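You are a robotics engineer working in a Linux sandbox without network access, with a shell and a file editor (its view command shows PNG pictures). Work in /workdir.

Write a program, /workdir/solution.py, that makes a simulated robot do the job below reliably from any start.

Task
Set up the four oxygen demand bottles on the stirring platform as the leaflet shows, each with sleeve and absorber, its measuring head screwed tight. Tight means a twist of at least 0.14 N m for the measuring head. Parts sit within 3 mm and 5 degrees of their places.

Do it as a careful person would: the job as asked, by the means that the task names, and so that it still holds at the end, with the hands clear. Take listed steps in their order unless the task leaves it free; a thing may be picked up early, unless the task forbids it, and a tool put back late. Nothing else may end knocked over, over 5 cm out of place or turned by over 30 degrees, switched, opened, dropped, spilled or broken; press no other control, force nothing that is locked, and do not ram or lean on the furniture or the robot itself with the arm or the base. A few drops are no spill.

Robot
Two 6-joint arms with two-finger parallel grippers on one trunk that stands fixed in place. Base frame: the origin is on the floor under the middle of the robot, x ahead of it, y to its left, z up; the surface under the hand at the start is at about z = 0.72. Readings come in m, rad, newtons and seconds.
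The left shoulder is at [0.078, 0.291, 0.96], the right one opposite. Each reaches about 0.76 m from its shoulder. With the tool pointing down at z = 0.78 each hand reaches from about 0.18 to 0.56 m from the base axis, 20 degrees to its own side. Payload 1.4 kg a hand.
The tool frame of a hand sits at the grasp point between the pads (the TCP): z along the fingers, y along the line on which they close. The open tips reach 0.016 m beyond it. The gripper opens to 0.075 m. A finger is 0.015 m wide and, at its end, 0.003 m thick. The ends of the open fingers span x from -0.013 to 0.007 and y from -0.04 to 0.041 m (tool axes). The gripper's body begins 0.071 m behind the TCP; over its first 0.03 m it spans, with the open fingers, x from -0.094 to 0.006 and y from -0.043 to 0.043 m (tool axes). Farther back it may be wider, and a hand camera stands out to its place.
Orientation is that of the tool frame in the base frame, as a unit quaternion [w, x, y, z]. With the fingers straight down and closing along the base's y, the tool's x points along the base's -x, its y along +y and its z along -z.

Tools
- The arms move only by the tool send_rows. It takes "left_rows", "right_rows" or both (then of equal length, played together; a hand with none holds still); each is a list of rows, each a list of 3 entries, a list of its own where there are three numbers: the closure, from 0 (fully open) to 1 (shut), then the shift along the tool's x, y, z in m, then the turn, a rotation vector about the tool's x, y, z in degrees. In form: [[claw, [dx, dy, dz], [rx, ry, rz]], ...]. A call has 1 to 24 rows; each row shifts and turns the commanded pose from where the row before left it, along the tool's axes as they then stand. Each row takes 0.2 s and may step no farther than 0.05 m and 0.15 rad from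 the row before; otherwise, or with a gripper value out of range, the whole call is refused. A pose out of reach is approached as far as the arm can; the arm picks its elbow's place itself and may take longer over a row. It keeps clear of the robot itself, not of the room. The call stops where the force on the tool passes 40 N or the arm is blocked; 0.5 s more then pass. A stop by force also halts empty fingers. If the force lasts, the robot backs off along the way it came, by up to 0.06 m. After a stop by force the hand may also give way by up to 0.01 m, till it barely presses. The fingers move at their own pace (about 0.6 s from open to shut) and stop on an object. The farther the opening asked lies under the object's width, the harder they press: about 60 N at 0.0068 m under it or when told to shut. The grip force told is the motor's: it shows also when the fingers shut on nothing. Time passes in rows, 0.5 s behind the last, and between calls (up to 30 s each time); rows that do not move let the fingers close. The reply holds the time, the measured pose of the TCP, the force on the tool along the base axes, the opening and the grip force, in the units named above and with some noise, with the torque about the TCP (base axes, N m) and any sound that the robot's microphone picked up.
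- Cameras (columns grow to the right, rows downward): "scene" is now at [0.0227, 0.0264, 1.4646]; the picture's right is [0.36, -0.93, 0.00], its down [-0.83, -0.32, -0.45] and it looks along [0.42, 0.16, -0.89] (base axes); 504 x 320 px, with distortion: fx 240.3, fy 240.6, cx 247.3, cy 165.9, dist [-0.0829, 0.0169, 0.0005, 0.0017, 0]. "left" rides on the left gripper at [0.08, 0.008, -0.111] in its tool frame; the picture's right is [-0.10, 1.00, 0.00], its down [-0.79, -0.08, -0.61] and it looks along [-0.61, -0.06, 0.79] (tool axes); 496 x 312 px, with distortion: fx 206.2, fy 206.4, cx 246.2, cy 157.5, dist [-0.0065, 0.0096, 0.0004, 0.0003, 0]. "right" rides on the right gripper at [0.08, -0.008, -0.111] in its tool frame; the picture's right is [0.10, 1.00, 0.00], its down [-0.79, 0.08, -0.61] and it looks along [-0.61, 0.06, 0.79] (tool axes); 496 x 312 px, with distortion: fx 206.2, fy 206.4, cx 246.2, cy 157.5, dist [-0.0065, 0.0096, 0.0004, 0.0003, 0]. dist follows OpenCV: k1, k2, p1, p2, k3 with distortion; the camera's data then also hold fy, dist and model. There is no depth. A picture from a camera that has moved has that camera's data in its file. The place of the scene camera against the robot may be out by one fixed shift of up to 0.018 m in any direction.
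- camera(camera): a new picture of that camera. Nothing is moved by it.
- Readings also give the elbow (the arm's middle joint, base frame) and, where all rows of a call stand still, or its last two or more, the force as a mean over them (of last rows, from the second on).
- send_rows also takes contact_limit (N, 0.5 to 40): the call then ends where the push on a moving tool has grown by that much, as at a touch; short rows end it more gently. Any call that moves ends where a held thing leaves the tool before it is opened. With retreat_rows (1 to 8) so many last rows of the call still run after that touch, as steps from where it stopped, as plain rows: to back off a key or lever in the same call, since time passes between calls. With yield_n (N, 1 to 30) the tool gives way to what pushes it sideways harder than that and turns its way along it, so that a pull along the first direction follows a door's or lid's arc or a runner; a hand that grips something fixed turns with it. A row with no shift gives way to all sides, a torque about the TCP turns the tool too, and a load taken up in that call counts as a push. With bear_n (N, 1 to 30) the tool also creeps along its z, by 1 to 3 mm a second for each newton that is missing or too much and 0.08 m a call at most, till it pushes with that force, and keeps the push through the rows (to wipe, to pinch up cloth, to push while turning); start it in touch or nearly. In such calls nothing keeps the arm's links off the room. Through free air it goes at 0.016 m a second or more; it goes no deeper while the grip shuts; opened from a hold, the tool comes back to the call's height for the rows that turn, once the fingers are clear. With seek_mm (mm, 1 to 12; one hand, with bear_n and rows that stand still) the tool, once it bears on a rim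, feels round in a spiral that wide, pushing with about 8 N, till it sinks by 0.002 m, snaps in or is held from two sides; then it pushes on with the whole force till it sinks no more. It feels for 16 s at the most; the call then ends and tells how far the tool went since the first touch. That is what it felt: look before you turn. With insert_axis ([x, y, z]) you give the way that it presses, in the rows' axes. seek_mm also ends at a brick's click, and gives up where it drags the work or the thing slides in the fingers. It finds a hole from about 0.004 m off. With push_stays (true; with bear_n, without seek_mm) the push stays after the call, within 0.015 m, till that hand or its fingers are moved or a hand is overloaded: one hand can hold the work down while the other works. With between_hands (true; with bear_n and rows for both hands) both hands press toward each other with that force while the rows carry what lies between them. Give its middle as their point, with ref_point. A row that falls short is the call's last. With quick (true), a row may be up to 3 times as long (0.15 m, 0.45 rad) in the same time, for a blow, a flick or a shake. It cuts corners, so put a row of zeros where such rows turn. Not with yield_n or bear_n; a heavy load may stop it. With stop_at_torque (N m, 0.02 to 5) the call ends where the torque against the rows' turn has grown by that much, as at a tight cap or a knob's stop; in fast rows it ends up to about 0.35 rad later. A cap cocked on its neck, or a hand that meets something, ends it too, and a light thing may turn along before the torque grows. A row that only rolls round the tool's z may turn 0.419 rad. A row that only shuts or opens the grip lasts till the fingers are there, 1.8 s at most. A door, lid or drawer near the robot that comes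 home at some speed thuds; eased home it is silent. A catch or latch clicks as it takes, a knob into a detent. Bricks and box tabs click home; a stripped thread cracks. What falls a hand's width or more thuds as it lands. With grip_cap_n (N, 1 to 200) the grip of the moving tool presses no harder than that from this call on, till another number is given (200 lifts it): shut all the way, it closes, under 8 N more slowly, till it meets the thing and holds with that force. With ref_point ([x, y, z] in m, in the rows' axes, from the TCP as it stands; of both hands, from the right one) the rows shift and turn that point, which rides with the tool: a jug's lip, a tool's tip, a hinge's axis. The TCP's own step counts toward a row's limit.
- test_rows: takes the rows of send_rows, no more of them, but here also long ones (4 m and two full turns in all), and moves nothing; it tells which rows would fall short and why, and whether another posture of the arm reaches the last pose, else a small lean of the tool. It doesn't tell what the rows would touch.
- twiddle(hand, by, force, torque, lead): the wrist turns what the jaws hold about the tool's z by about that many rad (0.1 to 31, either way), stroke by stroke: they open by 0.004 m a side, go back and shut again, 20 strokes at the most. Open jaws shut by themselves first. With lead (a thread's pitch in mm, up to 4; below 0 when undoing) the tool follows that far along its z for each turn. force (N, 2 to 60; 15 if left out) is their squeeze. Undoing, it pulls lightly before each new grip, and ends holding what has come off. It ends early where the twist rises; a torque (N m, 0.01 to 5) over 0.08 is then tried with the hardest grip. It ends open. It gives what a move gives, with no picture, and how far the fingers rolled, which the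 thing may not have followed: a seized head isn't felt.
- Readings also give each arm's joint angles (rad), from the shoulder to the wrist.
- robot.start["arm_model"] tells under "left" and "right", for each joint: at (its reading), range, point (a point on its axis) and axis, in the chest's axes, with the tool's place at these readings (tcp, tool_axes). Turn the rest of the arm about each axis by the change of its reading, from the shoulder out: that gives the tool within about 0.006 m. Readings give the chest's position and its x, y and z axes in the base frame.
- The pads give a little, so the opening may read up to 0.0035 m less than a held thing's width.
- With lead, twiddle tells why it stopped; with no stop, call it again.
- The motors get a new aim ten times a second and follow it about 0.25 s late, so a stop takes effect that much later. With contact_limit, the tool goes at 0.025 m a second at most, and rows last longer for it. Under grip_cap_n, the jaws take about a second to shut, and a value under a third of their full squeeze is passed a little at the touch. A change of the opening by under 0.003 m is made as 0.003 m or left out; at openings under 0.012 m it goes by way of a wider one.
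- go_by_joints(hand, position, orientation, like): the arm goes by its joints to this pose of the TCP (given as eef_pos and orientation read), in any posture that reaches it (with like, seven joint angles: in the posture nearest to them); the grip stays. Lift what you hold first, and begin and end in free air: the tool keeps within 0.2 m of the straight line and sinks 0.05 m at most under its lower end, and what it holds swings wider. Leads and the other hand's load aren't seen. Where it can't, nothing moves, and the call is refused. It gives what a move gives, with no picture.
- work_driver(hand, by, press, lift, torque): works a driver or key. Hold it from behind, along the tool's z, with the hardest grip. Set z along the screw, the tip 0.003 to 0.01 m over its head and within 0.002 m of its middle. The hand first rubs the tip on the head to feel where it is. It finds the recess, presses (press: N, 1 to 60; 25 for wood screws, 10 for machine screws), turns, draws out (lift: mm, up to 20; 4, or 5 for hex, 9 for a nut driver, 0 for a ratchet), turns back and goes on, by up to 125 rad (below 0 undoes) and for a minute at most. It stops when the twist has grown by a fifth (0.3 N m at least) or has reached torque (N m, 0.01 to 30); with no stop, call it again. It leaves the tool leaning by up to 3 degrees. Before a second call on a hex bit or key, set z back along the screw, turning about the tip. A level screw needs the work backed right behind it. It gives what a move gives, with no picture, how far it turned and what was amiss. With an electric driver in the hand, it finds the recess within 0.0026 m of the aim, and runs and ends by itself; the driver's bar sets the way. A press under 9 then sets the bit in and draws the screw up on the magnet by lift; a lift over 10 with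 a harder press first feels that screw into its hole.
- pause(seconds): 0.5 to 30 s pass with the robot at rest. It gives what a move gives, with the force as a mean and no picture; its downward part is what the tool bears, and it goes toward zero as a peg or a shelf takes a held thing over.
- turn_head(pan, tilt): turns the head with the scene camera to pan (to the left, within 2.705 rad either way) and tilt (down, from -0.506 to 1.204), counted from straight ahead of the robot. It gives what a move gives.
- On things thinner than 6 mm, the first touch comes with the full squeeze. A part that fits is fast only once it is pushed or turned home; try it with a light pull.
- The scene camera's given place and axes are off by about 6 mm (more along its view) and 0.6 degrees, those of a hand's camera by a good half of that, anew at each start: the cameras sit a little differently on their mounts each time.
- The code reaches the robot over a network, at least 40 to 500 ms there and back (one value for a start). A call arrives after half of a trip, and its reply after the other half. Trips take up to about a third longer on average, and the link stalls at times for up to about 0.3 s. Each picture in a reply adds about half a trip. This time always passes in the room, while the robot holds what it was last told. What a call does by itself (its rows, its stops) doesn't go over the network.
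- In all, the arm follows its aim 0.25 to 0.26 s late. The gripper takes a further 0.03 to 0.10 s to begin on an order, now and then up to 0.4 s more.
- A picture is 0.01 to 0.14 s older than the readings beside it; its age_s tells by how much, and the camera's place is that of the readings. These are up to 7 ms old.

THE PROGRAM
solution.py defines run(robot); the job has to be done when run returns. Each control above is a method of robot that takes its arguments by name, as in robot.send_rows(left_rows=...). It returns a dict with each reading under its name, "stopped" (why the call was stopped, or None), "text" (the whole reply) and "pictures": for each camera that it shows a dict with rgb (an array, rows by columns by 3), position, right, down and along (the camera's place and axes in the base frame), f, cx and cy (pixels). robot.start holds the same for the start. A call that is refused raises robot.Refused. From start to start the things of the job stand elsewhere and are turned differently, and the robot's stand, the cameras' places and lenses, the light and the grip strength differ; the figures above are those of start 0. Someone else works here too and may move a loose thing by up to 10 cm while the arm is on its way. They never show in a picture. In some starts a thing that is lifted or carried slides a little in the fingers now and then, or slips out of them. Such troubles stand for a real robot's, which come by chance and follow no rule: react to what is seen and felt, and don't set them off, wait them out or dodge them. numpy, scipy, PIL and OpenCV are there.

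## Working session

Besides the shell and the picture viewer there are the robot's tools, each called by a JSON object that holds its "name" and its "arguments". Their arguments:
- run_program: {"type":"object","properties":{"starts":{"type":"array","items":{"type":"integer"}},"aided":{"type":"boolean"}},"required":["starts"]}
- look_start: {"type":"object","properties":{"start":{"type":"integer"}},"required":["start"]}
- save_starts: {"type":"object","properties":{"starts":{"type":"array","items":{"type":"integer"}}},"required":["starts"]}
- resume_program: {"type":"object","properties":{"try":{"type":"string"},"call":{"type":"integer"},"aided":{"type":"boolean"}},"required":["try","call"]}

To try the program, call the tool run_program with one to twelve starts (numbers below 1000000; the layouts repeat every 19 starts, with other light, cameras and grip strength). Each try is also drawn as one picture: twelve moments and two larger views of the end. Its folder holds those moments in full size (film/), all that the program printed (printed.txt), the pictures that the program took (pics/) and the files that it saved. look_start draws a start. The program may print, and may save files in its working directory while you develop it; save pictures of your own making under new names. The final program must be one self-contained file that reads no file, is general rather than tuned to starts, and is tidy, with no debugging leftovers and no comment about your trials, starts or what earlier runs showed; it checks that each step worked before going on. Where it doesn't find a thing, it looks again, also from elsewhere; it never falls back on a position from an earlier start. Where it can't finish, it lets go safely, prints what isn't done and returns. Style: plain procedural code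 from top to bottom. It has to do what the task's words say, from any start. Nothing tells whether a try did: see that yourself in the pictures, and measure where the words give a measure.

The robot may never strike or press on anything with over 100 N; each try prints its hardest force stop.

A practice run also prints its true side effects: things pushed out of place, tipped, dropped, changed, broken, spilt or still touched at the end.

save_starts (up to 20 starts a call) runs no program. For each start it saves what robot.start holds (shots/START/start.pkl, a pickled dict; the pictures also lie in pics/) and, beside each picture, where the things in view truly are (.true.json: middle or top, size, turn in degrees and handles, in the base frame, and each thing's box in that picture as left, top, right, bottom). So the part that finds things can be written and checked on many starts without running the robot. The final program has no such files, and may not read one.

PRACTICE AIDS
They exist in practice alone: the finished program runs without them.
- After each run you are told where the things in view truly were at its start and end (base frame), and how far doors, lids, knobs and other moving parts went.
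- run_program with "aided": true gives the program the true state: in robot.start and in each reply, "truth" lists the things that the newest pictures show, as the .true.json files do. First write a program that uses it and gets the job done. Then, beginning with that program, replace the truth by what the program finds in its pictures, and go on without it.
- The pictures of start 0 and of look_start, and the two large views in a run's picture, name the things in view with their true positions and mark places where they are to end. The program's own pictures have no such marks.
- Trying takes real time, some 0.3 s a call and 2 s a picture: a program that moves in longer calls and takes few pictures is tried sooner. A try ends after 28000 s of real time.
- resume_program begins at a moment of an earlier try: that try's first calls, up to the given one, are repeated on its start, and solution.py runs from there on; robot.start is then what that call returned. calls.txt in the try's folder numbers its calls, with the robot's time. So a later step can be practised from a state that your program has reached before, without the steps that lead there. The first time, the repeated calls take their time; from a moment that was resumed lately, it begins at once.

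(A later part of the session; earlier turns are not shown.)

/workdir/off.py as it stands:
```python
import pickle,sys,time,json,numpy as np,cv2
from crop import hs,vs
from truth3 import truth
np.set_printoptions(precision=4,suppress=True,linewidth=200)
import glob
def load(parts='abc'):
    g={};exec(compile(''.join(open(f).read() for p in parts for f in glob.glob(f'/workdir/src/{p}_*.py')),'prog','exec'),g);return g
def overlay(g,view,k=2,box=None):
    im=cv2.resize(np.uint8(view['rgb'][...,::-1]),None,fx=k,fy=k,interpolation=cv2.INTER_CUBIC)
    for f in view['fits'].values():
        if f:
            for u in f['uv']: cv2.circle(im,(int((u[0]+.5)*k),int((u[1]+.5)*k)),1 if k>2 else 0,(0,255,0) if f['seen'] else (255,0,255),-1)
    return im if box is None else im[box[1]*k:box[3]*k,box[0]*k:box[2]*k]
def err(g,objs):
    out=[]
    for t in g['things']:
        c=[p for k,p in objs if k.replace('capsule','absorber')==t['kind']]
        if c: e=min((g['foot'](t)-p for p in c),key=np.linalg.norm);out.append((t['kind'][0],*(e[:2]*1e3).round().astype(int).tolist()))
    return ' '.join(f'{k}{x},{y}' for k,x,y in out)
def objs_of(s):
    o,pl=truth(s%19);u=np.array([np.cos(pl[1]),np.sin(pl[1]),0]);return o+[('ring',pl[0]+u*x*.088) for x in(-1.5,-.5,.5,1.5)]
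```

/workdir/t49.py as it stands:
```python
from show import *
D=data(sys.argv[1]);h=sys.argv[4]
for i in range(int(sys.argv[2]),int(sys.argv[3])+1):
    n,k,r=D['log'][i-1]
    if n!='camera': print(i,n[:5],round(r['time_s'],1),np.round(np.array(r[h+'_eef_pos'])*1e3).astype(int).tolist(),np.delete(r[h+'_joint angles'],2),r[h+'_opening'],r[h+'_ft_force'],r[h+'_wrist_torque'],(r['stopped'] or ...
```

{"name": "run_program", "arguments": {"starts": [5718,5702,5711,5712,5705,5706,5707,5713,5714,5715], "aided": true}}

```text
start 5718: the program ran to its end; ended at 85 s after 47 calls; force stops 0; side effects: none; picture: runs/043_start5718/film.png
truly, at the start (base frame, m): stirring platform middle [0.488, 0.252, 0.741], turned 125.0 degrees; oxygen demand bottle middle [0.208, 0.467, 0.782], turned -148.0 degrees; rubber sleeve middle [0.238, 0.345, 0.743], turned 73.0 degrees; absorber capsule middle [0.34, 0.024, 0.752], turned -20.0 degrees; oxygen demand bottle middle [0.301, 0.419, 0.782], turned 47.0 degrees; rubber sleeve middle [0.227, 0.282, 0.743], turned 121.0 degrees; absorber capsule middle [0.38, 0.009, 0.752], turned -20.0 degrees; oxygen demand bottle middle [0.278, 0.544, 0.782], turned 70.0 degrees; rubber sleeve middle [0.447, 0.08, 0.743], turned -117.0 degrees; absorber capsule middle [0.419, -0.006, 0.752], turned -20.0 degrees; oxygen demand bottle middle [0.126, 0.521, 0.782], turned 74.0 degrees; rubber sleeve middle [0.194, 0.17, 0.743], turned 106.0 degrees; absorber capsule middle [0.459, -0.02, 0.752], turned -20.0 degrees; measuring head middle [0.524, -0.122, 0.747], turned -95.0 degrees; measuring head middle [0.629, -0.144, 0.747], turned 23.0 degrees; measuring head middle [0.698, 0.003, 0.747], turned 96.0 degrees
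truly, at the end (base frame, m): stirring platform middle [0.488, 0.252, 0.741], turned 125.0 degrees; oxygen demand bottle middle [0.208, 0.467, 0.782], turned -148.0 degrees; rubber sleeve middle [0.238, 0.345, 0.743], turned 73.0 degrees; absorber capsule middle [0.34, 0.024, 0.752], turned -20.0 degrees; oxygen demand bottle middle [0.301, 0.419, 0.782], turned 47.0 degrees; rubber sleeve middle [0.227, 0.282, 0.743], turned 121.0 degrees; absorber capsule middle [0.38, 0.009, 0.752], turned -20.0 degrees; oxygen demand bottle middle [0.278, 0.544, 0.782], turned 70.0 degrees; rubber sleeve middle [0.447, 0.08, 0.743], turned -117.0 degrees; absorber capsule middle [0.419, -0.006, 0.752], turned -20.0 degrees; oxygen demand bottle middle [0.126, 0.521, 0.782], turned 74.0 degrees; rubber sleeve middle [0.194, 0.17, 0.743], turned 106.0 degrees; absorber capsule middle [0.459, -0.02, 0.752], turned -20.0 degrees; measuring head middle [0.524, -0.122, 0.747], turned -95.0 degrees; measuring head middle [0.629, -0.144, 0.747], turned 23.0 degrees; measuring head middle [0.698, 0.003, 0.747], turned 96.0 degrees
Not done: 1 of the bottles not found; 4 of the bottles not in place; 4 of the sleeves not in place; 4 of the absorbers not in place; 4 of the heads not in place
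calls 47 cpu 8

start 5702: the program ran to its end; ended at 2317 s after 1497 calls; force stops 2, the hardest at 40 N; side effects: none; picture: runs/043_start5702/film.png
truly, at the start (base frame, m): stirring platform middle [0.613, 0.06, 0.741], turned -105.0 degrees; oxygen demand bottle middle [0.356, 0.366, 0.782], turned -92.0 degrees; rubber sleeve middle [0.699, 0.316, 0.743], turned -42.0 degrees; absorber capsule middle [0.459, 0.005, 0.752], turned -120.0 degrees; oxygen demand bottle middle [0.742, 0.401, 0.782], turned 26.0 degrees; rubber sleeve middle [0.567, 0.334, 0.743], turned 141.0 degrees; absorber capsule middle [0.438, -0.031, 0.752], turned -120.0 degrees; oxygen demand bottle middle [0.443, 0.517, 0.782], turned 34.0 degrees; rubber sleeve middle [0.444, 0.403, 0.743], turned 122.0 degrees; absorber capsule middle [0.416, -0.067, 0.752], turned -120.0 degrees; oxygen demand bottle middle [0.779, 0.504, 0.782], turned -79.0 degrees; rubber sleeve middle [0.477, 0.071, 0.743], turned -2.0 degrees; absorber capsule middle [0.395, -0.104, 0.752], turned -120.0 degrees; measuring head middle [0.54, -0.211, 0.747], turned 61.0 degrees; measuring head middle [0.719, -0.226, 0.747], turned -2.0 degrees; measuring head middle [0.418, -0.24, 0.747], turned 163.0 degrees
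truly, at the end (base frame, m): stirring platform middle [0.613, 0.06, 0.741], turned -105.0 degrees; oxygen demand bottle middle [0.603, 0.017, 0.81], turned 148.0 degrees; oxygen demand bottle middle [0.624, 0.103, 0.81], turned -119.0 degrees; oxygen demand bottle middle [0.581, -0.068, 0.81], turned -22.0 degrees; rubber sleeve middle [0.603, 0.018, 0.862], turned 73.0 degrees; absorber capsule middle [0.581, -0.067, 0.868], turned -123.0 degrees; oxygen demand bottle middle [0.646, 0.188, 0.81], turned 146.0 degrees; rubber sleeve middle [0.581, -0.068, 0.862], turned -28.0 degrees; measuring head middle [0.624, 0.103, 0.886], turned 74.0 degrees; measuring head middle [0.688, -0.152, 0.747], turned -1.0 degrees; measuring head middle [0.646, 0.188, 0.886], turned 132.0 degrees; measuring head middle [0.429, -0.373, 0.747], turned -30.0 degrees; absorber holder middle [0.426, -0.049, 0.731], turned -120.0 degrees; oxygen demand leaflet middle [0.844, 0.072, 0.853], turned -88.0 degrees
recover h5 1375; recover h5 1484; recover h5 1489; recover h5 1491; recover h6 1494; ^^^^^^^^^^
  File "solution.py", line 2185, in outer
    return inner(*a, **k)
  File "solution.py", line 1884, in carry_out
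    recover(part, hand)
    ~~~~~~~^^^^^^^^^^^^
  File "solution.py", line 2184, in outer
    note(*a, **k)
    ~~~~^^^^^^^^^
  File "solution.py", line 2214, in too_many
    raise SystemError('gave up')
SystemError: gave up

calls 1497 cpu 64

start 5711: the program ran to its end; ended at 2052 s after 1237 calls; force stops 0; side effects: none; picture: runs/043_start5711/film.png
truly, at the start (base frame, m): stirring platform middle [0.457, 0.049, 0.741], turned -83.0 degrees; oxygen demand bottle middle [0.59, 0.223, 0.782], turned -91.0 degrees; rubber sleeve middle [0.462, 0.279, 0.743], turned 37.0 degrees; absorber capsule middle [0.331, -0.1, 0.752], turned -108.0 degrees; oxygen demand bottle middle [0.375, 0.341, 0.782], turned 179.0 degrees; rubber sleeve middle [0.284, 0.313, 0.743], turned 125.0 degrees; absorber capsule middle [0.318, -0.14, 0.752], turned -108.0 degrees; oxygen demand bottle middle [0.548, 0.414, 0.782], turned 80.0 degrees; rubber sleeve middle [0.245, 0.077, 0.743], turned -76.0 degrees; absorber capsule middle [0.306, -0.18, 0.752], turned -108.0 degrees; oxygen demand bottle middle [0.343, 0.425, 0.782], turned -156.0 degrees; rubber sleeve middle [0.603, 0.006, 0.743], turned 11.0 degrees; absorber capsule middle [0.293, -0.22, 0.752], turned -108.0 degrees; measuring head middle [0.434, -0.385, 0.747], turned 49.0 degrees; measuring head middle [0.576, -0.216, 0.747], turned -54.0 degrees; measuring head middle [0.556, -0.324, 0.747], turned 7.0 degrees
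truly, at the end (base frame, m): stirring platform middle [0.457, 0.049, 0.741], turned -83.0 degrees; oxygen demand bottle middle [0.475, -0.082, 0.81], turned 105.0 degrees; oxygen demand bottle middle [0.452, 0.091, 0.81], turned 27.0 degrees; oxygen demand bottle middle [0.464, 0.004, 0.81], turned -60.0 degrees; oxygen demand bottle middle [0.44, 0.179, 0.81], turned -10.0 degrees; measuring head middle [0.464, 0.004, 0.886], turned 49.0 degrees; measuring head middle [0.452, 0.091, 0.886], turned -133.0 degrees; measuring head middle [0.44, 0.179, 0.886], turned -62.0 degrees; measuring head middle [0.475, -0.082, 0.886], turned 81.0 degrees; yellow stopcock middle [0.315, 0.725, 0.749], turned -90.0 degrees; purple stopcock middle [0.315, 0.765, 0.749], turned -90.0 degrees; green cartridge middle [0.413, 0.705, 0.763], turned -90.0 degrees
Done: four bottles set up, with their heads tight.
calls 1237 cpu 52

start 5712: the program ran to its end; ended at 699 s after 357 calls; force stops 0; side effects: none; picture: runs/043_start5712/film.png
truly, at the start (base frame, m): stirring platform middle [0.486, 0.203, 0.741], turned -90.0 degrees; oxygen demand bottle middle [0.674, 0.5, 0.782], turned -40.0 degrees; rubber sleeve middle [0.56, 0.492, 0.743], turned 177.0 degrees; absorber capsule middle [0.279, 0.128, 0.752], turned -89.0 degrees; oxygen demand bottle middle [0.43, 0.721, 0.782], turned 143.0 degrees; rubber sleeve middle [0.592, 0.216, 0.743], turned -29.0 degrees; absorber capsule middle [0.279, 0.086, 0.752], turned -89.0 degrees; oxygen demand bottle middle [0.41, 0.621, 0.782], turned 106.0 degrees; rubber sleeve middle [0.335, 0.597, 0.743], turned 102.0 degrees; absorber capsule middle [0.28, 0.044, 0.752], turned -89.0 degrees;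 oxygen demand bottle middle [0.451, 0.5, 0.782], turned -19.0 degrees; rubber sleeve middle [0.375, 0.377, 0.743], turned -28.0 degrees; absorber capsule middle [0.281, 0.002, 0.752], turned -89.0 degrees; measuring head middle [0.348, -0.144, 0.747], turned 47.0 degrees; measuring head middle [0.376, 0.056, 0.747], turned -48.0 degrees; measuring head middle [0.61, -0.184, 0.747], turned 167.0 degrees
truly, at the end (base frame, m): stirring platform middle [0.486, 0.203, 0.741], turned -90.0 degrees; oxygen demand bottle middle [0.486, 0.159, 0.81], turned -117.0 degrees; rubber sleeve middle [0.485, 0.248, 0.862], turned 143.0 degrees; absorber capsule middle [0.279, 0.128, 0.752], turned -89.0 degrees; oxygen demand bottle middle [0.485, 0.247, 0.81], turned 42.0 degrees; rubber sleeve middle [0.578, 0.303, 0.733], turned -8.0 degrees; absorber capsule middle [0.279, 0.086, 0.752], turned -89.0 degrees; oxygen demand bottle middle [0.486, 0.335, 0.81], turned 116.0 degrees; rubber sleeve middle [0.486, 0.07, 0.862], turned 25.0 degrees; absorber capsule middle [0.28, 0.044, 0.752], turned -89.0 degrees; oxygen demand bottle middle [0.487, 0.071, 0.81], turned -74.0 degrees; rubber sleeve middle [0.486, 0.16, 0.862], turned -59.0 degrees; absorber capsule middle [0.281, 0.002, 0.752], turned -89.0 degrees; measuring head middle [0.348, -0.144, 0.747], turned 47.0 degrees; measuring head middle [0.376, 0.056, 0.747], turned -48.0 degrees; measuring head middle [0.61, -0.184, 0.747], turned 167.0 degrees
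recover s8 303; search ['sleeve'] 314; Not done: 1 of the sleeves not in place; 4 of the absorbers not in place; 4 of the heads not in place
calls 357 cpu 165

start 5705: the program ran to its end; ended at 2141 s after 1328 calls; force stops 0; side effects: none; picture: runs/043_start5705/film.png
truly, at the start (base frame, m): stirring platform middle [0.479, 0.19, 0.741], turned -87.0 degrees; oxygen demand bottle middle [0.487, 0.58, 0.782], turned 144.0 degrees; rubber sleeve middle [0.651, 0.465, 0.743], turned 38.0 degrees; absorber capsule middle [0.349, 0.148, 0.752], turned -93.0 degrees; oxygen demand bottle middle [0.676, 0.536, 0.782], turned 180.0 degrees; rubber sleeve middle [0.423, 0.417, 0.743], turned -146.0 degrees; absorber capsule middle [0.347, 0.106, 0.752], turned -93.0 degrees; oxygen demand bottle middle [0.286, 0.634, 0.782], turned 74.0 degrees; rubber sleeve middle [0.295, 0.201, 0.743], turned 4.0 degrees; absorber capsule middle [0.345, 0.064, 0.752], turned -93.0 degrees; oxygen demand bottle middle [0.489, 0.474, 0.782], turned -177.0 degrees; rubber sleeve middle [0.586, 0.33, 0.743], turned -26.0 degrees; absorber capsule middle [0.343, 0.022, 0.752], turned -93.0 degrees; measuring head middle [0.316, -0.093, 0.747], turned 95.0 degrees; measuring head middle [0.559, -0.067, 0.747], turned -125.0 degrees; measuring head middle [0.46, -0.109, 0.747], turned -142.0 degrees
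truly, at the end (base frame, m): stirring platform middle [0.479, 0.19, 0.741], turned -87.0 degrees; oxygen demand bottle middle [0.478, 0.234, 0.81], turned -72.0 degrees; oxygen demand bottle middle [0.473, 0.323, 0.81], turned -6.0 degrees; oxygen demand bottle middle [0.487, 0.058, 0.81], turned -128.0 degrees; oxygen demand bottle middle [0.482, 0.145, 0.81], turned -17.0 degrees; measuring head middle [0.478, 0.234, 0.886], turned -31.0 degrees; measuring head middle [0.482, 0.145, 0.886], turned 145.0 degrees; measuring head middle [0.473, 0.323, 0.886], turned 138.0 degrees; measuring head middle [0.487, 0.058, 0.886], turned -118.0 degrees; sleeve holder middle [0.318, 0.35, 0.731], turned -90.0 degrees
Done: four bottles set up, with their heads tight.
calls 1328 cpu 56

start 5706: the program ran to its end; ended at 2339 s after 1346 calls; force stops 0; side effects: none; picture: runs/043_start5706/film.png
truly, at the start (base frame, m): stirring platform middle [0.521, 0.107, 0.741], turned -88.0 degrees; oxygen demand bottle middle [0.726, 0.361, 0.782], turned -145.0 degrees; rubber sleeve middle [0.426, 0.222, 0.743], turned -97.0 degrees; absorber capsule middle [0.389, 0.054, 0.752], turned -90.0 degrees; oxygen demand bottle middle [0.59, 0.388, 0.782], turned -170.0 degrees; rubber sleeve middle [0.421, 0.164, 0.743], turned -2.0 degrees; absorber capsule middle [0.389, 0.012, 0.752], turned -90.0 degrees; oxygen demand bottle middle [0.689, 0.459, 0.782], turned 6.0 degrees; rubber sleeve middle [0.321, 0.025, 0.743], turned 52.0 degrees; absorber capsule middle [0.389, -0.03, 0.752], turned -90.0 degrees; oxygen demand bottle middle [0.345, 0.402, 0.782], turned 75.0 degrees; rubber sleeve middle [0.483, 0.448, 0.743], turned 57.0 degrees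; absorber capsule middle [0.389, -0.072, 0.752], turned -90.0 degrees; measuring head middle [0.505, -0.152, 0.747], turned 78.0 degrees; measuring head middle [0.667, -0.196, 0.747], turned -52.0 degrees; measuring head middle [0.423, -0.244, 0.747], turned -133.0 degrees
truly, at the end (base frame, m): stirring platform middle [0.521, 0.107, 0.741], turned -88.0 degrees; oxygen demand bottle middle [0.516, 0.238, 0.81], turned 107.0 degrees; oxygen demand bottle middle [0.527, -0.024, 0.81], turned 64.0 degrees; oxygen demand bottle middle [0.521, 0.15, 0.81], turned -180.0 degrees; oxygen demand bottle middle [0.524, 0.063, 0.81], turned -96.0 degrees; measuring head middle [0.521, 0.15, 0.886], turned -57.0 degrees; measuring head middle [0.524, 0.063, 0.886], turned -104.0 degrees; measuring head middle [0.516, 0.238, 0.886], turned -159.0 degrees; measuring head middle [0.527, -0.024, 0.886], turned -113.0 degrees
Not done: the head at [0.53 0.06] is not known to be tight
calls 1346 cpu 58

start 5707: the program ran to its end; ended at 2209 s after 1239 calls; force stops 0; side effects: none; picture: runs/043_start5707/film.png
truly, at the start (base frame, m): stirring platform middle [0.478, 0.165, 0.741], turned -90.0 degrees; oxygen demand bottle middle [0.517, 0.52, 0.782], turned 162.0 degrees; rubber sleeve middle [0.389, 0.467, 0.743], turned 131.0 degrees; absorber capsule middle [0.257, 0.129, 0.752], turned -83.0 degrees; oxygen demand bottle middle [0.524, 0.692, 0.782], turned -132.0 degrees; rubber sleeve middle [0.58, 0.196, 0.743], turned -173.0 degrees; absorber capsule middle [0.262, 0.087, 0.752], turned -83.0 degrees; oxygen demand bottle middle [0.269, 0.493, 0.782], turned 21.0 degrees; rubber sleeve middle [0.378, 0.079, 0.743],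 turned 120.0 degrees; absorber capsule middle [0.267, 0.045, 0.752], turned -83.0 degrees; oxygen demand bottle middle [0.641, 0.457, 0.782], turned -34.0 degrees; rubber sleeve middle [0.366, -0.087, 0.743], turned 109.0 degrees; absorber capsule middle [0.272, 0.003, 0.752], turned -83.0 degrees; measuring head middle [0.577, -0.148, 0.747], turned 73.0 degrees; measuring head middle [0.481, -0.104, 0.747], turned 151.0 degrees; measuring head middle [0.46, -0.205, 0.747], turned 46.0 degrees
truly, at the end (base frame, m): stirring platform middle [0.478, 0.165, 0.741], turned -90.0 degrees; oxygen demand bottle middle [0.478, 0.032, 0.81], turned -26.0 degrees; oxygen demand bottle middle [0.479, 0.12, 0.81], turned 4.0 degrees; oxygen demand bottle middle [0.478, 0.296, 0.81], turned -122.0 degrees; oxygen demand bottle middle [0.478, 0.208, 0.81], turned 139.0 degrees; measuring head middle [0.478, 0.032, 0.886], turned -20.0 degrees; measuring head middle [0.478, 0.296, 0.886], turned 71.0 degrees; measuring head middle [0.479, 0.12, 0.886], turned -40.0 degrees; measuring head middle [0.478, 0.208, 0.886], turned -161.0 degrees; sleeve holder middle [0.318, 0.3, 0.731], turned -90.0 degrees
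Done: four bottles set up, with their heads tight.
calls 1239 cpu 54

start 5713: the program ran to its end; ended at 2081 s after 1186 calls; force stops 0; side effects: none; picture: runs/043_start5713/film.png
truly, at the start (base frame, m): stirring platform middle [0.39, 0.172, 0.741], turned -95.0 degrees; oxygen demand bottle middle [0.452, 0.609, 0.782], turned 159.0 degrees; rubber sleeve middle [0.266, 0.215, 0.743], turned -77.0 degrees; absorber capsule middle [0.272, 0.143, 0.752], turned -106.0 degrees; oxygen demand bottle middle [0.429, 0.456, 0.782], turned 60.0 degrees; rubber sleeve middle [0.547, 0.41, 0.743], turned 13.0 degrees; absorber capsule middle [0.26, 0.103, 0.752], turned -106.0 degrees; oxygen demand bottle middle [0.327, 0.562, 0.782], turned -116.0 degrees; rubber sleeve middle [0.202, 0.286, 0.743], turned 100.0 degrees; absorber capsule middle [0.249, 0.062, 0.752], turned -106.0 degrees; oxygen demand bottle middle [0.636, 0.506, 0.782], turned 165.0 degrees; rubber sleeve middle [0.51, 0.111, 0.743], turned 133.0 degrees; absorber capsule middle [0.237, 0.022, 0.752], turned -106.0 degrees; measuring head middle [0.28, -0.098, 0.747], turned 95.0 degrees; measuring head middle [0.521, 0.033, 0.747], turned -83.0 degrees; measuring head middle [0.481, -0.075, 0.747], turned -62.0 degrees
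truly, at the end (base frame, m): stirring platform middle [0.39, 0.172, 0.741], turned -95.0 degrees; oxygen demand bottle middle [0.403, 0.303, 0.81], turned 37.0 degrees; oxygen demand bottle middle [0.378, 0.04, 0.81], turned -131.0 degrees; oxygen demand bottle middle [0.395, 0.215, 0.81], turned 15.0 degrees; oxygen demand bottle middle [0.386, 0.127, 0.81], turned -18.0 degrees; measuring head middle [0.403, 0.303, 0.886], turned 34.0 degrees; measuring head middle [0.386, 0.127, 0.886], turned 168.0 degrees; measuring head middle [0.378, 0.04, 0.886], turned -156.0 degrees; measuring head middle [0.395, 0.215, 0.886], turned -77.0 degrees; sleeve holder middle [0.268, 0.35, 0.731], turned -90.0 degrees
Done: four bottles set up, with their heads tight.
calls 1186 cpu 57

start 5714: the program ran to its end; ended at 2197 s after 1215 calls; force stops 0; side effects: none; picture: runs/043_start5714/film.png
truly, at the start (base frame, m): stirring platform middle [0.412, 0.202, 0.741], turned -87.0 degrees; oxygen demand bottle middle [0.224, 0.582, 0.782], turned 147.0 degrees; rubber sleeve middle [0.389, 0.425, 0.743], turned -146.0 degrees; absorber capsule middle [0.293, 0.148, 0.752], turned -106.0 degrees; oxygen demand bottle middle [0.506, 0.471, 0.782], turned -179.0 degrees; rubber sleeve middle [0.248, 0.226, 0.743], turned 71.0 degrees; absorber capsule middle [0.281, 0.108, 0.752], turned -106.0 degrees; oxygen demand bottle middle [0.414, 0.501, 0.782], turned -173.0 degrees; rubber sleeve middle [0.294, 0.348, 0.743], turned 59.0 degrees; absorber capsule middle [0.27, 0.068, 0.752], turned -106.0 degrees; oxygen demand bottle middle [0.51, 0.632, 0.782], turned -179.0 degrees; rubber sleeve middle [0.531, 0.316, 0.743], turned -131.0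 degrees; absorber capsule middle [0.258, 0.027, 0.752], turned -106.0 degrees; measuring head middle [0.389, -0.049, 0.747], turned -67.0 degrees; measuring head middle [0.3, -0.079, 0.747], turned -56.0 degrees; measuring head middle [0.528, -0.151, 0.747], turned -177.0 degrees
truly, at the end (base frame, m): stirring platform middle [0.412, 0.201, 0.741], turned -87.0 degrees; oxygen demand bottle middle [0.42, 0.069, 0.81], turned -3.0 degrees; oxygen demand bottle middle [0.405, 0.332, 0.81], turned 87.0 degrees; oxygen demand bottle middle [0.411, 0.244, 0.81], turned -15.0 degrees; oxygen demand bottle middle [0.416, 0.157, 0.81], turned 41.0 degrees; measuring head middle [0.405, 0.332, 0.886], turned -158.0 degrees; measuring head middle [0.411, 0.244, 0.886], turned -177.0 degrees; measuring head middle [0.416, 0.157, 0.886], turned 149.0 degrees; measuring head middle [0.42, 0.069, 0.886], turned 25.0 degrees; sleeve holder middle [0.261, 0.382, 0.731], turned -90.0 degrees
recover h7 826; search ['head'] 838; Done: four bottles set up, with their heads tight.
calls 1215 cpu 62

start 5715: the program ran to its end; ended at 2671 s after 1329 calls; force stops 0; side effects: none; picture: runs/043_start5715/film.png
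truly, at the start (base frame, m): stirring platform middle [0.519, 0.051, 0.741], turned 93.0 degrees; oxygen demand bottle middle [0.474, 0.534, 0.782], turned 151.0 degrees; rubber sleeve middle [0.291, 0.227, 0.743], turned 76.0 degrees; absorber capsule middle [0.311, 0.068, 0.752], turned -79.0 degrees; oxygen demand bottle middle [0.357, 0.58, 0.782], turned 151.0 degrees; rubber sleeve middle [0.31, 0.362, 0.743], turned 152.0 degrees; absorber capsule middle [0.319, 0.027, 0.752], turned -79.0 degrees; oxygen demand bottle middle [0.447, 0.356, 0.782], turned 121.0 degrees; rubber sleeve middle [0.442, 0.425, 0.743], turned 3.0 degrees; absorber capsule middle [0.327, -0.014, 0.752], turned -79.0 degrees; oxygen demand bottle middle [0.753, 0.453, 0.782], turned 95.0 degrees; rubber sleeve middle [0.548, 0.375, 0.743], turned 6.0 degrees; absorber capsule middle [0.334, -0.055, 0.752], turned -79.0 degrees; measuring head middle [0.556, -0.209, 0.747], turned -80.0 degrees; measuring head middle [0.402, -0.189, 0.747], turned -46.0 degrees; measuring head middle [0.63, -0.045, 0.747], turned -10.0 degrees
truly, at the end (base frame, m): stirring platform middle [0.519, 0.051, 0.741], turned 93.0 degrees; oxygen demand bottle middle [0.517, 0.094, 0.81], turned -52.0 degrees; oxygen demand bottle middle [0.521, 0.006, 0.81], turned -34.0 degrees; oxygen demand bottle middle [0.512, 0.183, 0.81], turned -119.0 degrees; oxygen demand bottle middle [0.527, -0.081, 0.81], turned -93.0 degrees; measuring head middle [0.517, 0.094, 0.886], turned -157.0 degrees; measuring head middle [0.512, 0.183, 0.886], turned -145.0 degrees; measuring head middle [0.521, 0.006, 0.886], turned -83.0 degrees; measuring head middle [0.527, -0.081, 0.886], turned 112.0 degrees
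recover b15 160; search ['bottle'] 165; Done: four bottles set up, with their heads tight.
calls 1329 cpu 59
```

```bash
cd /workdir; cut -c1-200 runs/043_start5718/dev.txt
```

```text
#6 look scene ok 
#6 new r0 [0.58  0.15  0.748]
#6 new r1 [0.42  0.375 0.748]
#6 new r2 [0.525 0.225 0.748]
#6 new h3 [ 0.545 -0.125  0.72 ]
#6 new h4 [ 0.655 -0.145  0.72 ]
#6 new h5 [0.73  0.005 0.72 ]
#6 new h6 [ 0.825 -0.115  0.72 ]
#6 new s7 [0.24  0.355 0.72 ]
#6 new s8 [0.46  0.085 0.72 ]
#6 new s9 [0.23 0.29 0.72]
#6 new b10 [0.305 0.435 0.72 ]
#6 new b11 [0.28 0.56 0.72]
#6 new b12 [0.21  0.485 0.72 ]
#6 look scene ok r0 r1 r2 h3 h4 h5 h6 s7 s8 s9 b10 b11 b12
#8 look left ok r0 r1 r2 b10 b11 b12
#10 look left ok r0 r1 r2 h3 h5 h6 s8
#12 look left ok r0 r1 r2 h3 H4 h5 h6 s8
#14 look left ok r0 r2 h3 h4 h5 s8
#18 look right ok r0 r2 h3 h4 h5 h6 s8
#20 look right ok r0 r2 h3 h4 h6 s7 s8 s9 b10 b11 b12
#22 look right ok r0 r1 r2 h3 h4 h5 s8 s9 b10
#24 look right ok r0 r1 r2 h3 h4 h5 h6 s7 s8 s9 b10 b11 b12
#26 new r13 [0.465 0.295 0.748]
#26 new s14 [0.19  0.175 0.72 ]
#26 new a15 [ 0.42   -0.0025  0.727 ]
#26 new a16 [0.34   0.0275 0.727 ]
#26 new a17 [0.38   0.0125 0.727 ]
#26 new a18 [ 0.46   -0.0175  0.727 ]
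#28 look left ok r1 s7 b10 b11 b12 r13
#30 look left ok r1 b11 r13
#32 look left ok r0 r1 R2! h3 h4 h5 h6 s7 s8 s9 b10 b11 b12 r13 a15 a16 a17 a18
#34 look left ok r0 r1 r2 h3 r13 s14 a15 a16 a17 a18
#39 look right ok h3 h4 h5 a15 a18
#41 look right ok r0 r2 h3 h4 h5 h6 s8 a15 a17 a18
#43 look right ok R0 r1 r2 h3 h4 h6 s8 r13 a15 a16 a17
#47 look scene ok r0 r1 r2 h3 h4 h5 h6 s7 s8 s9 b10 b11 b12 r13 S14 a15 a16 a17 a18
```

```bash
cd /workdir; grep -v " look \| turn \|regrip" runs/043_start5702/dev.txt | cut -c1-200 | awk -F'[# ]' '$2>=1180'; echo; grep -v " look " runs/043_start5712/dev.txt | cut -c1-200 | awk -F'[# ]' '$2>=270'
```

```text
#1182 >> ['left hand out of reach, approached as far as the arm can: row 2 (row 2: the arm would meet the other arm; short by 0.022 m and 0.087 rad)']
#1182 TRAVEL FAILED left [0.5414 0.1035 0.96  ] [ 0.4085 -0.1201  0.9273]
#1183 >> ['right hand out of reach, approached as far as the arm can: row 1 (row 1: the arm would meet the other arm; short by 0.005 m and 0.0 rad)']
#1199 >> ['right hand out of reach, approached as far as the arm can: row 2 (row 2: the arm would meet the other arm; short by 0.003 m and 0.0 rad)']
#1200 >> ['right hand out of reach, approached as far as the arm can: row 1 (row 1: the arm would meet the other arm; short by 0.003 m and 0.0 rad)']
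#1227 line_up False h5 err [-9.7, -5.0, -2.3] in hand [0.1, -0.1, -35.5] [-0.4  1. ] open 0.0506 TRUE [-9.0, -3.0] dz -0.7 tilt 2
#1266 line_up False h5 err [-10.4, -6.1, -6.6] in hand [-0.0, -0.0, -35.7] [-0.4  1.3] open 0.0506 TRUE [-10.0, -4.0] dz -0.5 tilt 2
#1289 line_up False h5 err [-9.9, -5.3, -0.3] in hand [0.3, -0.0, -35.6] [-0.3  1.1] open 0.0506 TRUE [-10.0, -4.0] dz -0.0 tilt 1
#1344 line_up False h5 err [0.5, -0.7, 5.7] in hand [0.3, -0.1, -35.5] [-0.4  0.9] open 0.0506 TRUE [-1.0, 0.0] dz 0.0 tilt 2
#1346 >> ['left hand out of reach, approached as far as the arm can: row 2 (row 2: the arm would meet the other arm; short by 0.006 m and 0.0 rad)']
#1347 >> ['left hand out of reach, approached as far as the arm can: row 1 (row 1: the arm would meet the other arm; short by 0.01 m and 0.035 rad)']
#1348 >> ['left hand out of reach, approached as far as the arm can: row 1 (row 1: the arm would meet the other arm; short by 0.02 m and 0.087 rad)']
#1348 TRAVEL FAILED left [0.1008 0.5365 1.03  ] [ 0.3737 -0.1704  0.9092]
#1352 >> ['left hand out of reach, approached as far as the arm can: row 2 (row 2: the arm would meet the other arm; short by 0.023 m and 0.07 rad)']
#1353 >> ['left hand out of reach, approached as far as the arm can: row 1 (row 1: the arm would meet the other arm; short by 0.036 m and 0.087 rad)']
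#1354 >> ['left hand out of reach, approached as far as the arm can: row 15 (row 15: the arm is stretched; short by 0.012 m and 0.0 rad)']
#1355 >> ['left hand out of reach, approached as far as the arm can: row 1 (row 1: the arm is stretched; short by 0.01 m and 0.0 rad)']
#1355 TRAVEL FAILED left [0.5971 0.1414 0.96  ] [ 0.5912 -0.0612  0.9766]
#1356 >> ['stopped in row 9 (left hand): the force on the tool passed its limit at 40 N (the readings are from after the stop); the commanded pose is now the measured one']
#1367 line_up False h5 err [4.7, -0.4, 46.9] in hand [0.5, 0.0, -35.5] [-0.3  0.5] open 0.0506 TRUE  dz 0.3 tilt 3
#1370 lower True [8.3, 2.0, 3.7]
#1370 let_go 0.0506 54.8
#1375 RECOVER h5
#1375 CARRY h5 [ 0.7222 -0.2266  0.7199] b14 right [52.  6. 14.] 1.5
#1376 >> ['left hand out of reach, approached as far as the arm can: row 1 (row 1: the arm is stretched; short by 0.027 m and 0.017 rad)', 'stopped in row 2 (left hand): the force on the tool passed i
#1377 TRAVEL FAILED left [0.1008 0.5365 1.03  ] [ 0.5604 -0.0497  0.8795]
#1397 close_in True right h5 [0.6, 0.4, -1.5]
#1399 take True h5 open 0.0504 55.7
#1400 >> ['right hand out of reach, approached as far as the arm can: row 17 (row 17: the arm would meet the other arm; short by 0.022 m and 0.017 rad)']
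#1401 >> ['right hand out of reach, approached as far as the arm can: row 1 (row 1: the arm would meet the other arm; short by 0.012 m and 0.0 rad)']
#1401 TRAVEL FAILED right [0.6061 0.0094 0.9509] [ 0.6598 -0.0837  0.9983]
#1405 >> ['right hand out of reach, approached as far as the arm can: row 1 (row 1: the arm is stretched; short by 0.015 m and 0.0 rad)']
#1415 line_up False h5 err [62.6, -108.8, 76.5] in hand [-1.6, -0.1, -36.8] [-0.3 -0.1] open 0.0504 TRUE [68.0, -111.0] dz 2.1 tilt 3
#1416 >> ['right hand out of reach, approached as far as the arm can: row 1 (row 1: the arm is stretched; short by 0.034 m and 0.017 rad)']
#1417 >> ['right hand out of reach, approached as far as the arm can: row 1 (row 1: the arm is stretched; short by 0.016 m and 0.0 rad)']
#1428 line_up False h5 err [49.5, -94.1, 39.1] in hand [-2.6, -0.1, -36.5] [-0.  -1.2] open 0.0504 TRUE [58.0, -97.0] dz 0.4 tilt 1
#1429 >> ['right hand out of reach, approached as far as the arm can: row 1 (row 1: the arm is stretched; short by 0.011 m and 0.0 rad)']
#1430 >> ['right hand out of reach, approached as far as the arm can: row 1 (row 1: the arm is stretched; short by 0.022 m and 0.017 rad)']
#1441 line_up False h5 err [51.4, -102.5, 40.3] in hand [-2.9, -0.1, -36.4] [ 0.  -1.3] open 0.0504 TRUE [60.0, -105.0] dz 0.3 tilt 1
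#1442 >> ['right hand out of reach, approached as far as the arm can: row 1 (row 1: the arm is stretched; short by 0.008 m and 0.0 rad)']
#1443 >> ['right hand out of reach, approached as far as the arm can: row 1 (row 1: the arm is stretched; short by 0.018 m and 0.017 rad)']
#1454 line_up False h5 err [54.0, -102.8, 40.9] in hand [-1.7, -0.1, -36.9] [-0.2  0.1] open 0.0504 TRUE [62.0, -106.0] dz 0.6 tilt 1
#1455 >> ['right hand out of reach, approached as far as the arm can: row 1 (row 1: the arm is stretched; short by 0.012 m and 0.0 rad)']
#1459 >> ['right hand out of reach, approached as far as the arm can: row 1 (row 1: the arm is stretched; short by 0.028 m and 0.017 rad)']
#1459 TRAVEL FAILED right [ 0.7238 -0.2263  0.8069] [ 0.6698 -0.1065  1.015 ]
#1463 >> ['right hand out of reach, approached as far as the arm can: row 1 (row 1: the arm is stretched; short by 0.032 m and 0.0 rad)']
#1475 line_up False h5 err [-20.8, 47.0, 98.5] in hand [-1.5, -0.2, -36.9] [-0.4  0.1] open 0.0504 TRUE  dz 2.6 tilt 1
#1479 lower False [-17.7, 37.6, 80.6]
#1479 let_go 0.0504 56.3
#1481 >> ['heard: thud']
#1482 >> ['right hand out of reach, approached as far as the arm can: row 5 (row 5: the arm is stretched; short by 0.007 m and 0.0 rad)']
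#1484 RECOVER h5
#1484 CARRY h5 [ 0.6847 -0.152   0.72  ] b14 right [52. 13. 54.] 2.1
#1489 >> ['right hand out of reach, approached as far as the arm can: row 1 (row 1: the arm is stretched; short by 0.023 m and 0.017 rad)']
#1489 TRAVEL FAILED right [ 0.6847 -0.152   0.808 ] [ 0.6657 -0.1112  1.0326]
#1489 close_in False right h5 [-19.0, 40.8, 274.6]
#1489 take False h5 open 0.0749 0.1
#1489 RECOVER h5
#1489 CARRY h5 [ 0.6847 -0.152   0.72  ] b14 right [52. 45. 54.] 2.8
#1491 >> ['right hand out of reach, approached as far as the arm can: row 1 (row 1: the arm is stretched; short by 0.035 m and 0.0 rad)']
#1491 TRAVEL FAILED right [ 0.6847 -0.152   0.808 ] [ 0.6652 -0.111   1.0332]
#1491 close_in False right h5 [-19.5, 41.0, 275.2]
#1491 take False h5 open 0.0749 0.2
#1491 RECOVER h5
#1491 CARRY h6 [ 0.4194 -0.3743  0.7194] b14 right [52.  4. 54.] 2.2
#1493 >> ['right hand out of reach, approached as far as the arm can: row 1 (row 1: the arm is stretched; short by 0.034 m and 0.105 rad)']
#1494 TRAVEL FAILED right [ 0.4194 -0.3742  0.8074] [ 0.6509 -0.1174  1.0062]
#1494 close_in False right h6 [231.5, 256.8, 248.8]
#1494 take False h6 open 0.0749 0.0
#1494 RECOVER h6
#1494 CARRY h6 [ 0.4194 -0.3743  0.7194] b14 right [ 52. -36.  54.] 2.8
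#1496 >> ['right hand out of reach, approached as far as the arm can: row 1 (row 1: the arm is stretched; short by 0.011 m and 0.0 rad)']
#1497 TRAVEL FAILED right [ 0.4194 -0.3742  0.8074] [ 0.6146 -0.2095  0.944 ]
#1497 close_in False right h6 [195.2, 164.7, 186.6]
#1497 take False h6 open 0.0749 0.1

#276 close_in True left s11 [0.0, 0.7, -0.9]
#278 take True s11 open 0.0175 5.1
#286 line_up True s11 err [0.6, 1.1, 1.5] in hand [2.5, -0.0, -44.7] [0.3 0.1] open 0.0175 TRUE [0.0, 1.0] dz 0.0 tilt 1
#289 line_up True s11 err [-0.8, 0.9, 0.7] in hand [2.3, 0.0, -44.9] [0.4 0.4] open 0.0175 TRUE [-1.0, 1.0] dz 0.8 tilt 1
#290 lower True [-0.6, 0.5, -2.0]
#291 lower True [0.7, -0.2, -1.1]
#291 let_go 0.0248 49.2
#296 seated True s11 [0.5, 0.6, -0.0] [0. 0.] TRUE 0.839 0
#296 CARRY s8 [0.5932 0.2228 0.7198] b13 left [44.  8. -2.] 2.2
#303 close_in False left s8 [-1.6, 0.2, 43.6]
#303 take False s8 open 0.0525 0.0
#303 RECOVER s8
#310 inspect False s8
#334 fit sleeve 0.78 [0.579 0.309 0.732] [ 0.27 -0.95  0.17]
#341 fit sleeve 0.91 [0.579 0.309 0.732] [ 0.31 -0.94  0.17]
```

```bash
cd /workdir; grep -v " turn \|regrip" runs/043_start5702/dev.txt | cut -c1-160 | awk -F'[# ]' '$2>=1130 && $2<=1186'; python3 t49.py 043_start5702 1150 1184 left | cut -c1-100;  python3 t49.py 043_start5702 1176 1184 right | cut -c1-100
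```

```text
#1133 look right ok h4 h7 s8 b15 a16
#1135 look right ok r0 R1! r2 h4 h7 b12 b14 b15
#1140 close_in True right b12 [-0.4, -0.2, -1.8]
#1143 >> ["left hand out of reach, approached as far as the arm can: row 11 (row 11: the arm can't take that pose from this posture; short by 0.012 m and 0.017 
#1144 >> ["left hand out of reach, approached as far as the arm can: row 1 (row 1: the arm can't take that pose from this posture; short by 0.019 m and 0.052 ra
#1144 TRAVEL FAILED left [0.6183 0.1031 0.9456] [0.5531 0.0352 0.9603]
#1144 close_in False left [] [-65.2, -67.8, 49.6]
#1145 >> ["left hand out of reach, approached as far as the arm can: row 1 (row 1: the arm can't take that pose from this posture; short by 0.018 m and 0.052 ra
#1146 TRAVEL FAILED left [0.1008 0.5365 1.03  ] [0.4168 0.2907 0.9635]
#1153 >> ['left hand out of reach, approached as far as the arm can: row 18 (row 18: the arm is stretched; short by 0.013 m and 0.035 rad)']
#1154 >> ['left hand out of reach, approached as far as the arm can: row 1 (row 1: the arm is stretched; short by 0.019 m and 0.052 rad)']
#1154 TRAVEL FAILED left [0.588  0.1134 0.96  ] [ 0.4259 -0.2054  0.9029]
#1155 >> ['left hand out of reach, approached as far as the arm can: row 1 (row 1: the arm is stretched; short by 0.03 m and 0.035 rad)']
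#1157 TRAVEL FAILED left [0.1008 0.5365 1.03  ] [0.2463 0.3755 0.9701]
#1160 look right ok r0 h4 h7 s8 b12 b14 b15 a16
#1160 inspect True h7
#1160 SCREWED False h7 1.3
#1160 CARRY h5 [ 0.7143 -0.2271  0.7198] b14 right [48.  6. 38.] 0.4
#1161 TRAVEL FAILED left [0.1008 0.5365 1.03  ] [0.2467 0.3777 0.9656]
#1166 look right ok h5
#1170 look right ok h5
#1174 close_in True right h5 [-0.3, 0.1, -2.0]
#1176 take True h5 open 0.0506 55.5
#1182 >> ['left hand out of reach, approached as far as the arm can: row 2 (row 2: the arm would meet the other arm; short by 0.022 m and 0.087 rad)']
#1182 TRAVEL FAILED left [0.5414 0.1035 0.96  ] [ 0.4085 -0.1201  0.9273]
#1183 >> ['right hand out of reach, approached as far as the arm can: row 1 (row 1: the arm would meet the other arm; short by 0.005 m and 0.0 rad)']
1150 send_ 1919.8 [420, 292, 966] [-0.01   0.061  1.848  0.773  1.625  0.504] 0.0634 [2.9, -0.4, 0.9
1151 send_ 1922.6 [419, 292, 966] [-0.01   0.059  1.848  0.773  1.625  0.504] 0.0634 [2.5, -1.2, 0.1
1152 go_by 1923.5 [419, 292, 966] [-0.01   0.059  1.848  0.773  1.625  0.504] 0.0634 [2.6, -1.3, 0.9
1153 send_ 1928.0 [420, -222, 931] [1.025 1.169 0.356 0.871 1.834 0.161] 0.0634 [-1.8, 4.6, -0.3] [-
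1154 send_ 1928.8 [418, -219, 912] [1.025 1.211 0.328 0.901 1.834 0.162] 0.0634 [-0.8, 3.4, 0.1] [-0
1155 send_ 1929.7 [414, -219, 906] [1.03  1.239 0.291 0.93  1.834 0.154] 0.0634 [1.3, 1.9, 0.1] [0.0
1156 send_ 1935.1 [273, 380, 975] [-0.442 -0.417  2.19   0.942  1.552  0.353] 0.0634 [2.1, 0.7, 1.8]
1157 send_ 1936.2 [251, 385, 973] [-0.518 -0.471  2.224  0.984  1.534  0.349] 0.0634 [-1.3, -0.2, 0.
1158 send_ 1941.9 [251, 385, 973] [-0.52  -0.471  2.224  0.984  1.532  0.349] 0.0634 [0.2, 0.4, 0.8]
1159 send_ 1945.0 [251, 385, 973] [-0.52  -0.471  2.224  0.984  1.532  0.349] 0.0634 [0.9, 0.3, 0.4]
1161 send_ 1950.8 [252, 387, 968] [-0.529 -0.442  2.222  0.981  1.531  0.339] 0.0634 [0.9, -1.3, -1.
1162 send_ 1951.8 [252, 387, 968] [-0.529 -0.442  2.222  0.981  1.531  0.339] 0.0634 [0.1, -0.8, -1.
1163 send_ 1957.3 [252, 388, 969] [-0.529 -0.442  2.222  0.981  1.531  0.339] 0.0634 [1.0, -0.5, -1.
1164 send_ 1962.8 [252, 388, 969] [-0.536 -0.442  2.22   0.981  1.522  0.337] 0.0634 [0.9, 0.0, -0.7
1165 send_ 1964.1 [252, 388, 969] [-0.536 -0.442  2.22   0.981  1.522  0.337] 0.0634 [0.6, -0.6, -0.
1167 send_ 1965.4 [252, 388, 969] [-0.538 -0.442  2.22   0.981  1.522  0.337] 0.0634 [1.2, -0.6, -0.
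1168 send_ 1967.2 [252, 388, 969] [-0.538 -0.442  2.22   0.981  1.522  0.337] 0.0634 [1.5, -0.4, 0.5
1169 send_ 1968.3 [252, 388, 969] [-0.538 -0.442  2.22   0.981  1.522  0.335] 0.0634 [1.2, 0.3, 0.4]
1171 send_ 1969.6 [252, 388, 969] [-0.538 -0.442  2.22   0.981  1.522  0.337] 0.0634 [1.7, -0.3, -0.
1172 send_ 1970.6 [252, 388, 969] [-0.538 -0.442  2.22   0.981  1.522  0.335] 0.0634 [1.3, -0.1, -0.
1173 send_ 1971.6 [252, 388, 969] [-0.538 -0.442  2.22   0.981  1.522  0.335] 0.0634 [0.8, 0.2, -1.0
1174 send_ 1972.7 [252, 388, 969] [-0.538 -0.442  2.22   0.981  1.522  0.335] 0.0634 [1.7, -0.1, -0.
1175 send_ 1974.2 [252, 388, 970] [-0.538 -0.442  2.22   0.981  1.522  0.335] 0.0634 [0.1, -0.1, -0.
1176 send_ 1976.3 [252, 388, 970] [-0.538 -0.442  2.22   0.981  1.522  0.335] 0.0634 [1.8, -0.2, -0.
1177 send_ 1981.8 [252, 388, 970] [-0.538 -0.442  2.218  0.981  1.522  0.335] 0.0634 [1.1, 0.2, -0.6
1178 send_ 1987.2 [252, 388, 970] [-0.538 -0.442  2.218  0.981  1.522  0.335] 0.0634 [1.0, -0.3, -0.
1179 send_ 1989.1 [252, 388, 970] [-0.538 -0.442  2.218  0.981  1.522  0.335] 0.0634 [1.4, 0.3, -0.9
1180 send_ 1990.3 [252, 388, 969] [-0.536 -0.442  2.218  0.983  1.522  0.337] 0.0749 [-0.6, -0.8, -1
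1181 send_ 1995.8 [401, -107, 939] [ 0.873  0.398  1.789 -0.014  1.506 -0.246] 0.0749 [-0.7, 0.8, 1.
1182 send_ 1996.8 [400, -131, 941] [ 0.89   0.45   1.721 -0.017  1.456 -0.286] 0.0749 [-3.1, 3.8, -1
1183 send_ 1997.7 [400, -131, 941] [ 0.892  0.45   1.721 -0.017  1.456 -0.286] 0.0749 [-3.2, 3.1, 0.
1184 send_ 1998.7 [400, -131, 941] [ 0.892  0.45   1.721 -0.017  1.456 -0.286] 0.0749 [-3.3, 2.9, -0
1176 send_ 1976.3 [718, -223, 798] [ 0.127  1.236  0.792  0.286  1.595 -0.072] 0.0506 [-3.9, -0.6, -
1177 send_ 1981.8 [396, -261, 945] [ 0.141 -0.276  2.393  0.187  1.604 -0.066] 0.0506 [5.2, 0.6, 0.0
1178 send_ 1987.2 [554, -11, 951] [ 0.515  0.618  1.314  0.375  1.475 -0.19 ] 0.0506 [-5.6, -3.6, -2
1179 send_ 1989.1 [605, 20, 954] [ 0.518  0.935  0.756  0.614  1.477 -0.188] 0.0506 [-6.0, -4.1, -2.
1180 send_ 1990.3 [605, 20, 954] [ 0.518  0.935  0.756  0.614  1.477 -0.188] 0.0506 [-6.3, -3.2, -2.
1181 send_ 1995.8 [606, 20, 954] [ 0.518  0.935  0.754  0.614  1.477 -0.187] 0.0506 [-4.4, -2.9, -1.
1182 send_ 1996.8 [606, 20, 954] [ 0.518  0.935  0.754  0.614  1.477 -0.187] 0.0506 [-5.3, -3.8, -2.
1183 send_ 1997.7 [606, 20, 954] [ 0.518  0.935  0.754  0.614  1.477 -0.187] 0.0506 [-4.9, -3.5, -0.
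1184 send_ 1998.7 [605, 20, 954] [ 0.52   0.935  0.754  0.614  1.477 -0.187] 0.0506 [-2.1, -2.0, -0.
```

```bash
cd /workdir; N=1 K=1.3 C=3 python3 show.py 043_start5718 6 8 28 30 20 47; grep -v " look \| turn " runs/043_start5706/dev.txt | cut -c1-160 | grep -n "SCREWED\|tightening\|strokes\|close_in False\|>>\|inspect"
```

```text
138:#551 strokes ('left', array([ 30.,  48., -64.]))
146:#638 tightening ('right', 0.005, array([ 70.,  73.,  49., -56.,  82.]))
149:#685 inspect True h4
150:#685 SCREWED True h4 1.0
160:#724 strokes ('left', array([ 30.,  38., -82.]))
168:#805 tightening ('left', 0.005, array([ 20., -26., -50.,   3.,  82.]))
171:#846 inspect True h6
172:#846 SCREWED True h6 1.0
182:#895 strokes ('left', array([ 35.,  29., -83.]))
190:#986 tightening ('left', 0.005, array([ 30., -27., -51.,  -3.,  74.]))
192:#1005 >> ['left hand out of reach, approached as far as the arm can: row 2 (row 2: the arm would meet the other arm; short by 0.012 m and 0.0 rad)', 'the right 
193:#1006 close_in False left [] [-0.5, -1.1, 94.4]
194:#1018 inspect True h5
195:#1018 strokes ('left', array([ 35.,  29., -83.]))
198:#1043 tightening ('left', 0.005, array([ 25., -27., -51.,  -3.,  74.]))
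200:#1061 >> ['left hand out of reach, approached as far as the arm can: row 4 (row 4: the arm would meet the other arm; short by 0.008 m and 0.0 rad)']
201:#1063 >> ['left hand out of reach, approached as far as the arm can: row 1 (row 1: the arm would meet the other arm; short by 0.004 m and 0.0 rad)']
202:#1072 close_in False left [] [3.1, -1.6, 83.4]
203:#1084 inspect True h5
204:#1084 strokes ('right', array([55., 85.,  5.]))
207:#1113 tightening ('left', 0.005, array([ 25., -27., -51.,  -3.,  74.]))
209:#1131 >> ['left hand out of reach, approached as far as the arm can: row 3 (row 3: the arm would meet the other arm; short by 0.003 m and 0.0 rad)']
210:#1132 >> ['left hand out of reach, approached as far as the arm can: row 1 (row 1: the arm would meet the other arm; short by 0.003 m and 0.0 rad)']
211:#1133 >> ['left hand out of reach, approached as far as the arm can: row 1 (row 1: the arm would meet the other arm; short by 0.003 m and 0.0 rad)']
212:#1142 close_in False left [] [1.8, -1.2, 74.1]
213:#1154 inspect True h5
214:#1154 SCREWED False h5 1.1
224:#1187 strokes ('right', array([55., 94.,  6.]))
234:#1301 tightening ('left', 0.005, array([ 40., -50., -74.,  78.,  78.]))
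237:#1342 inspect True h7
238:#1342 SCREWED True h7 1.2
```

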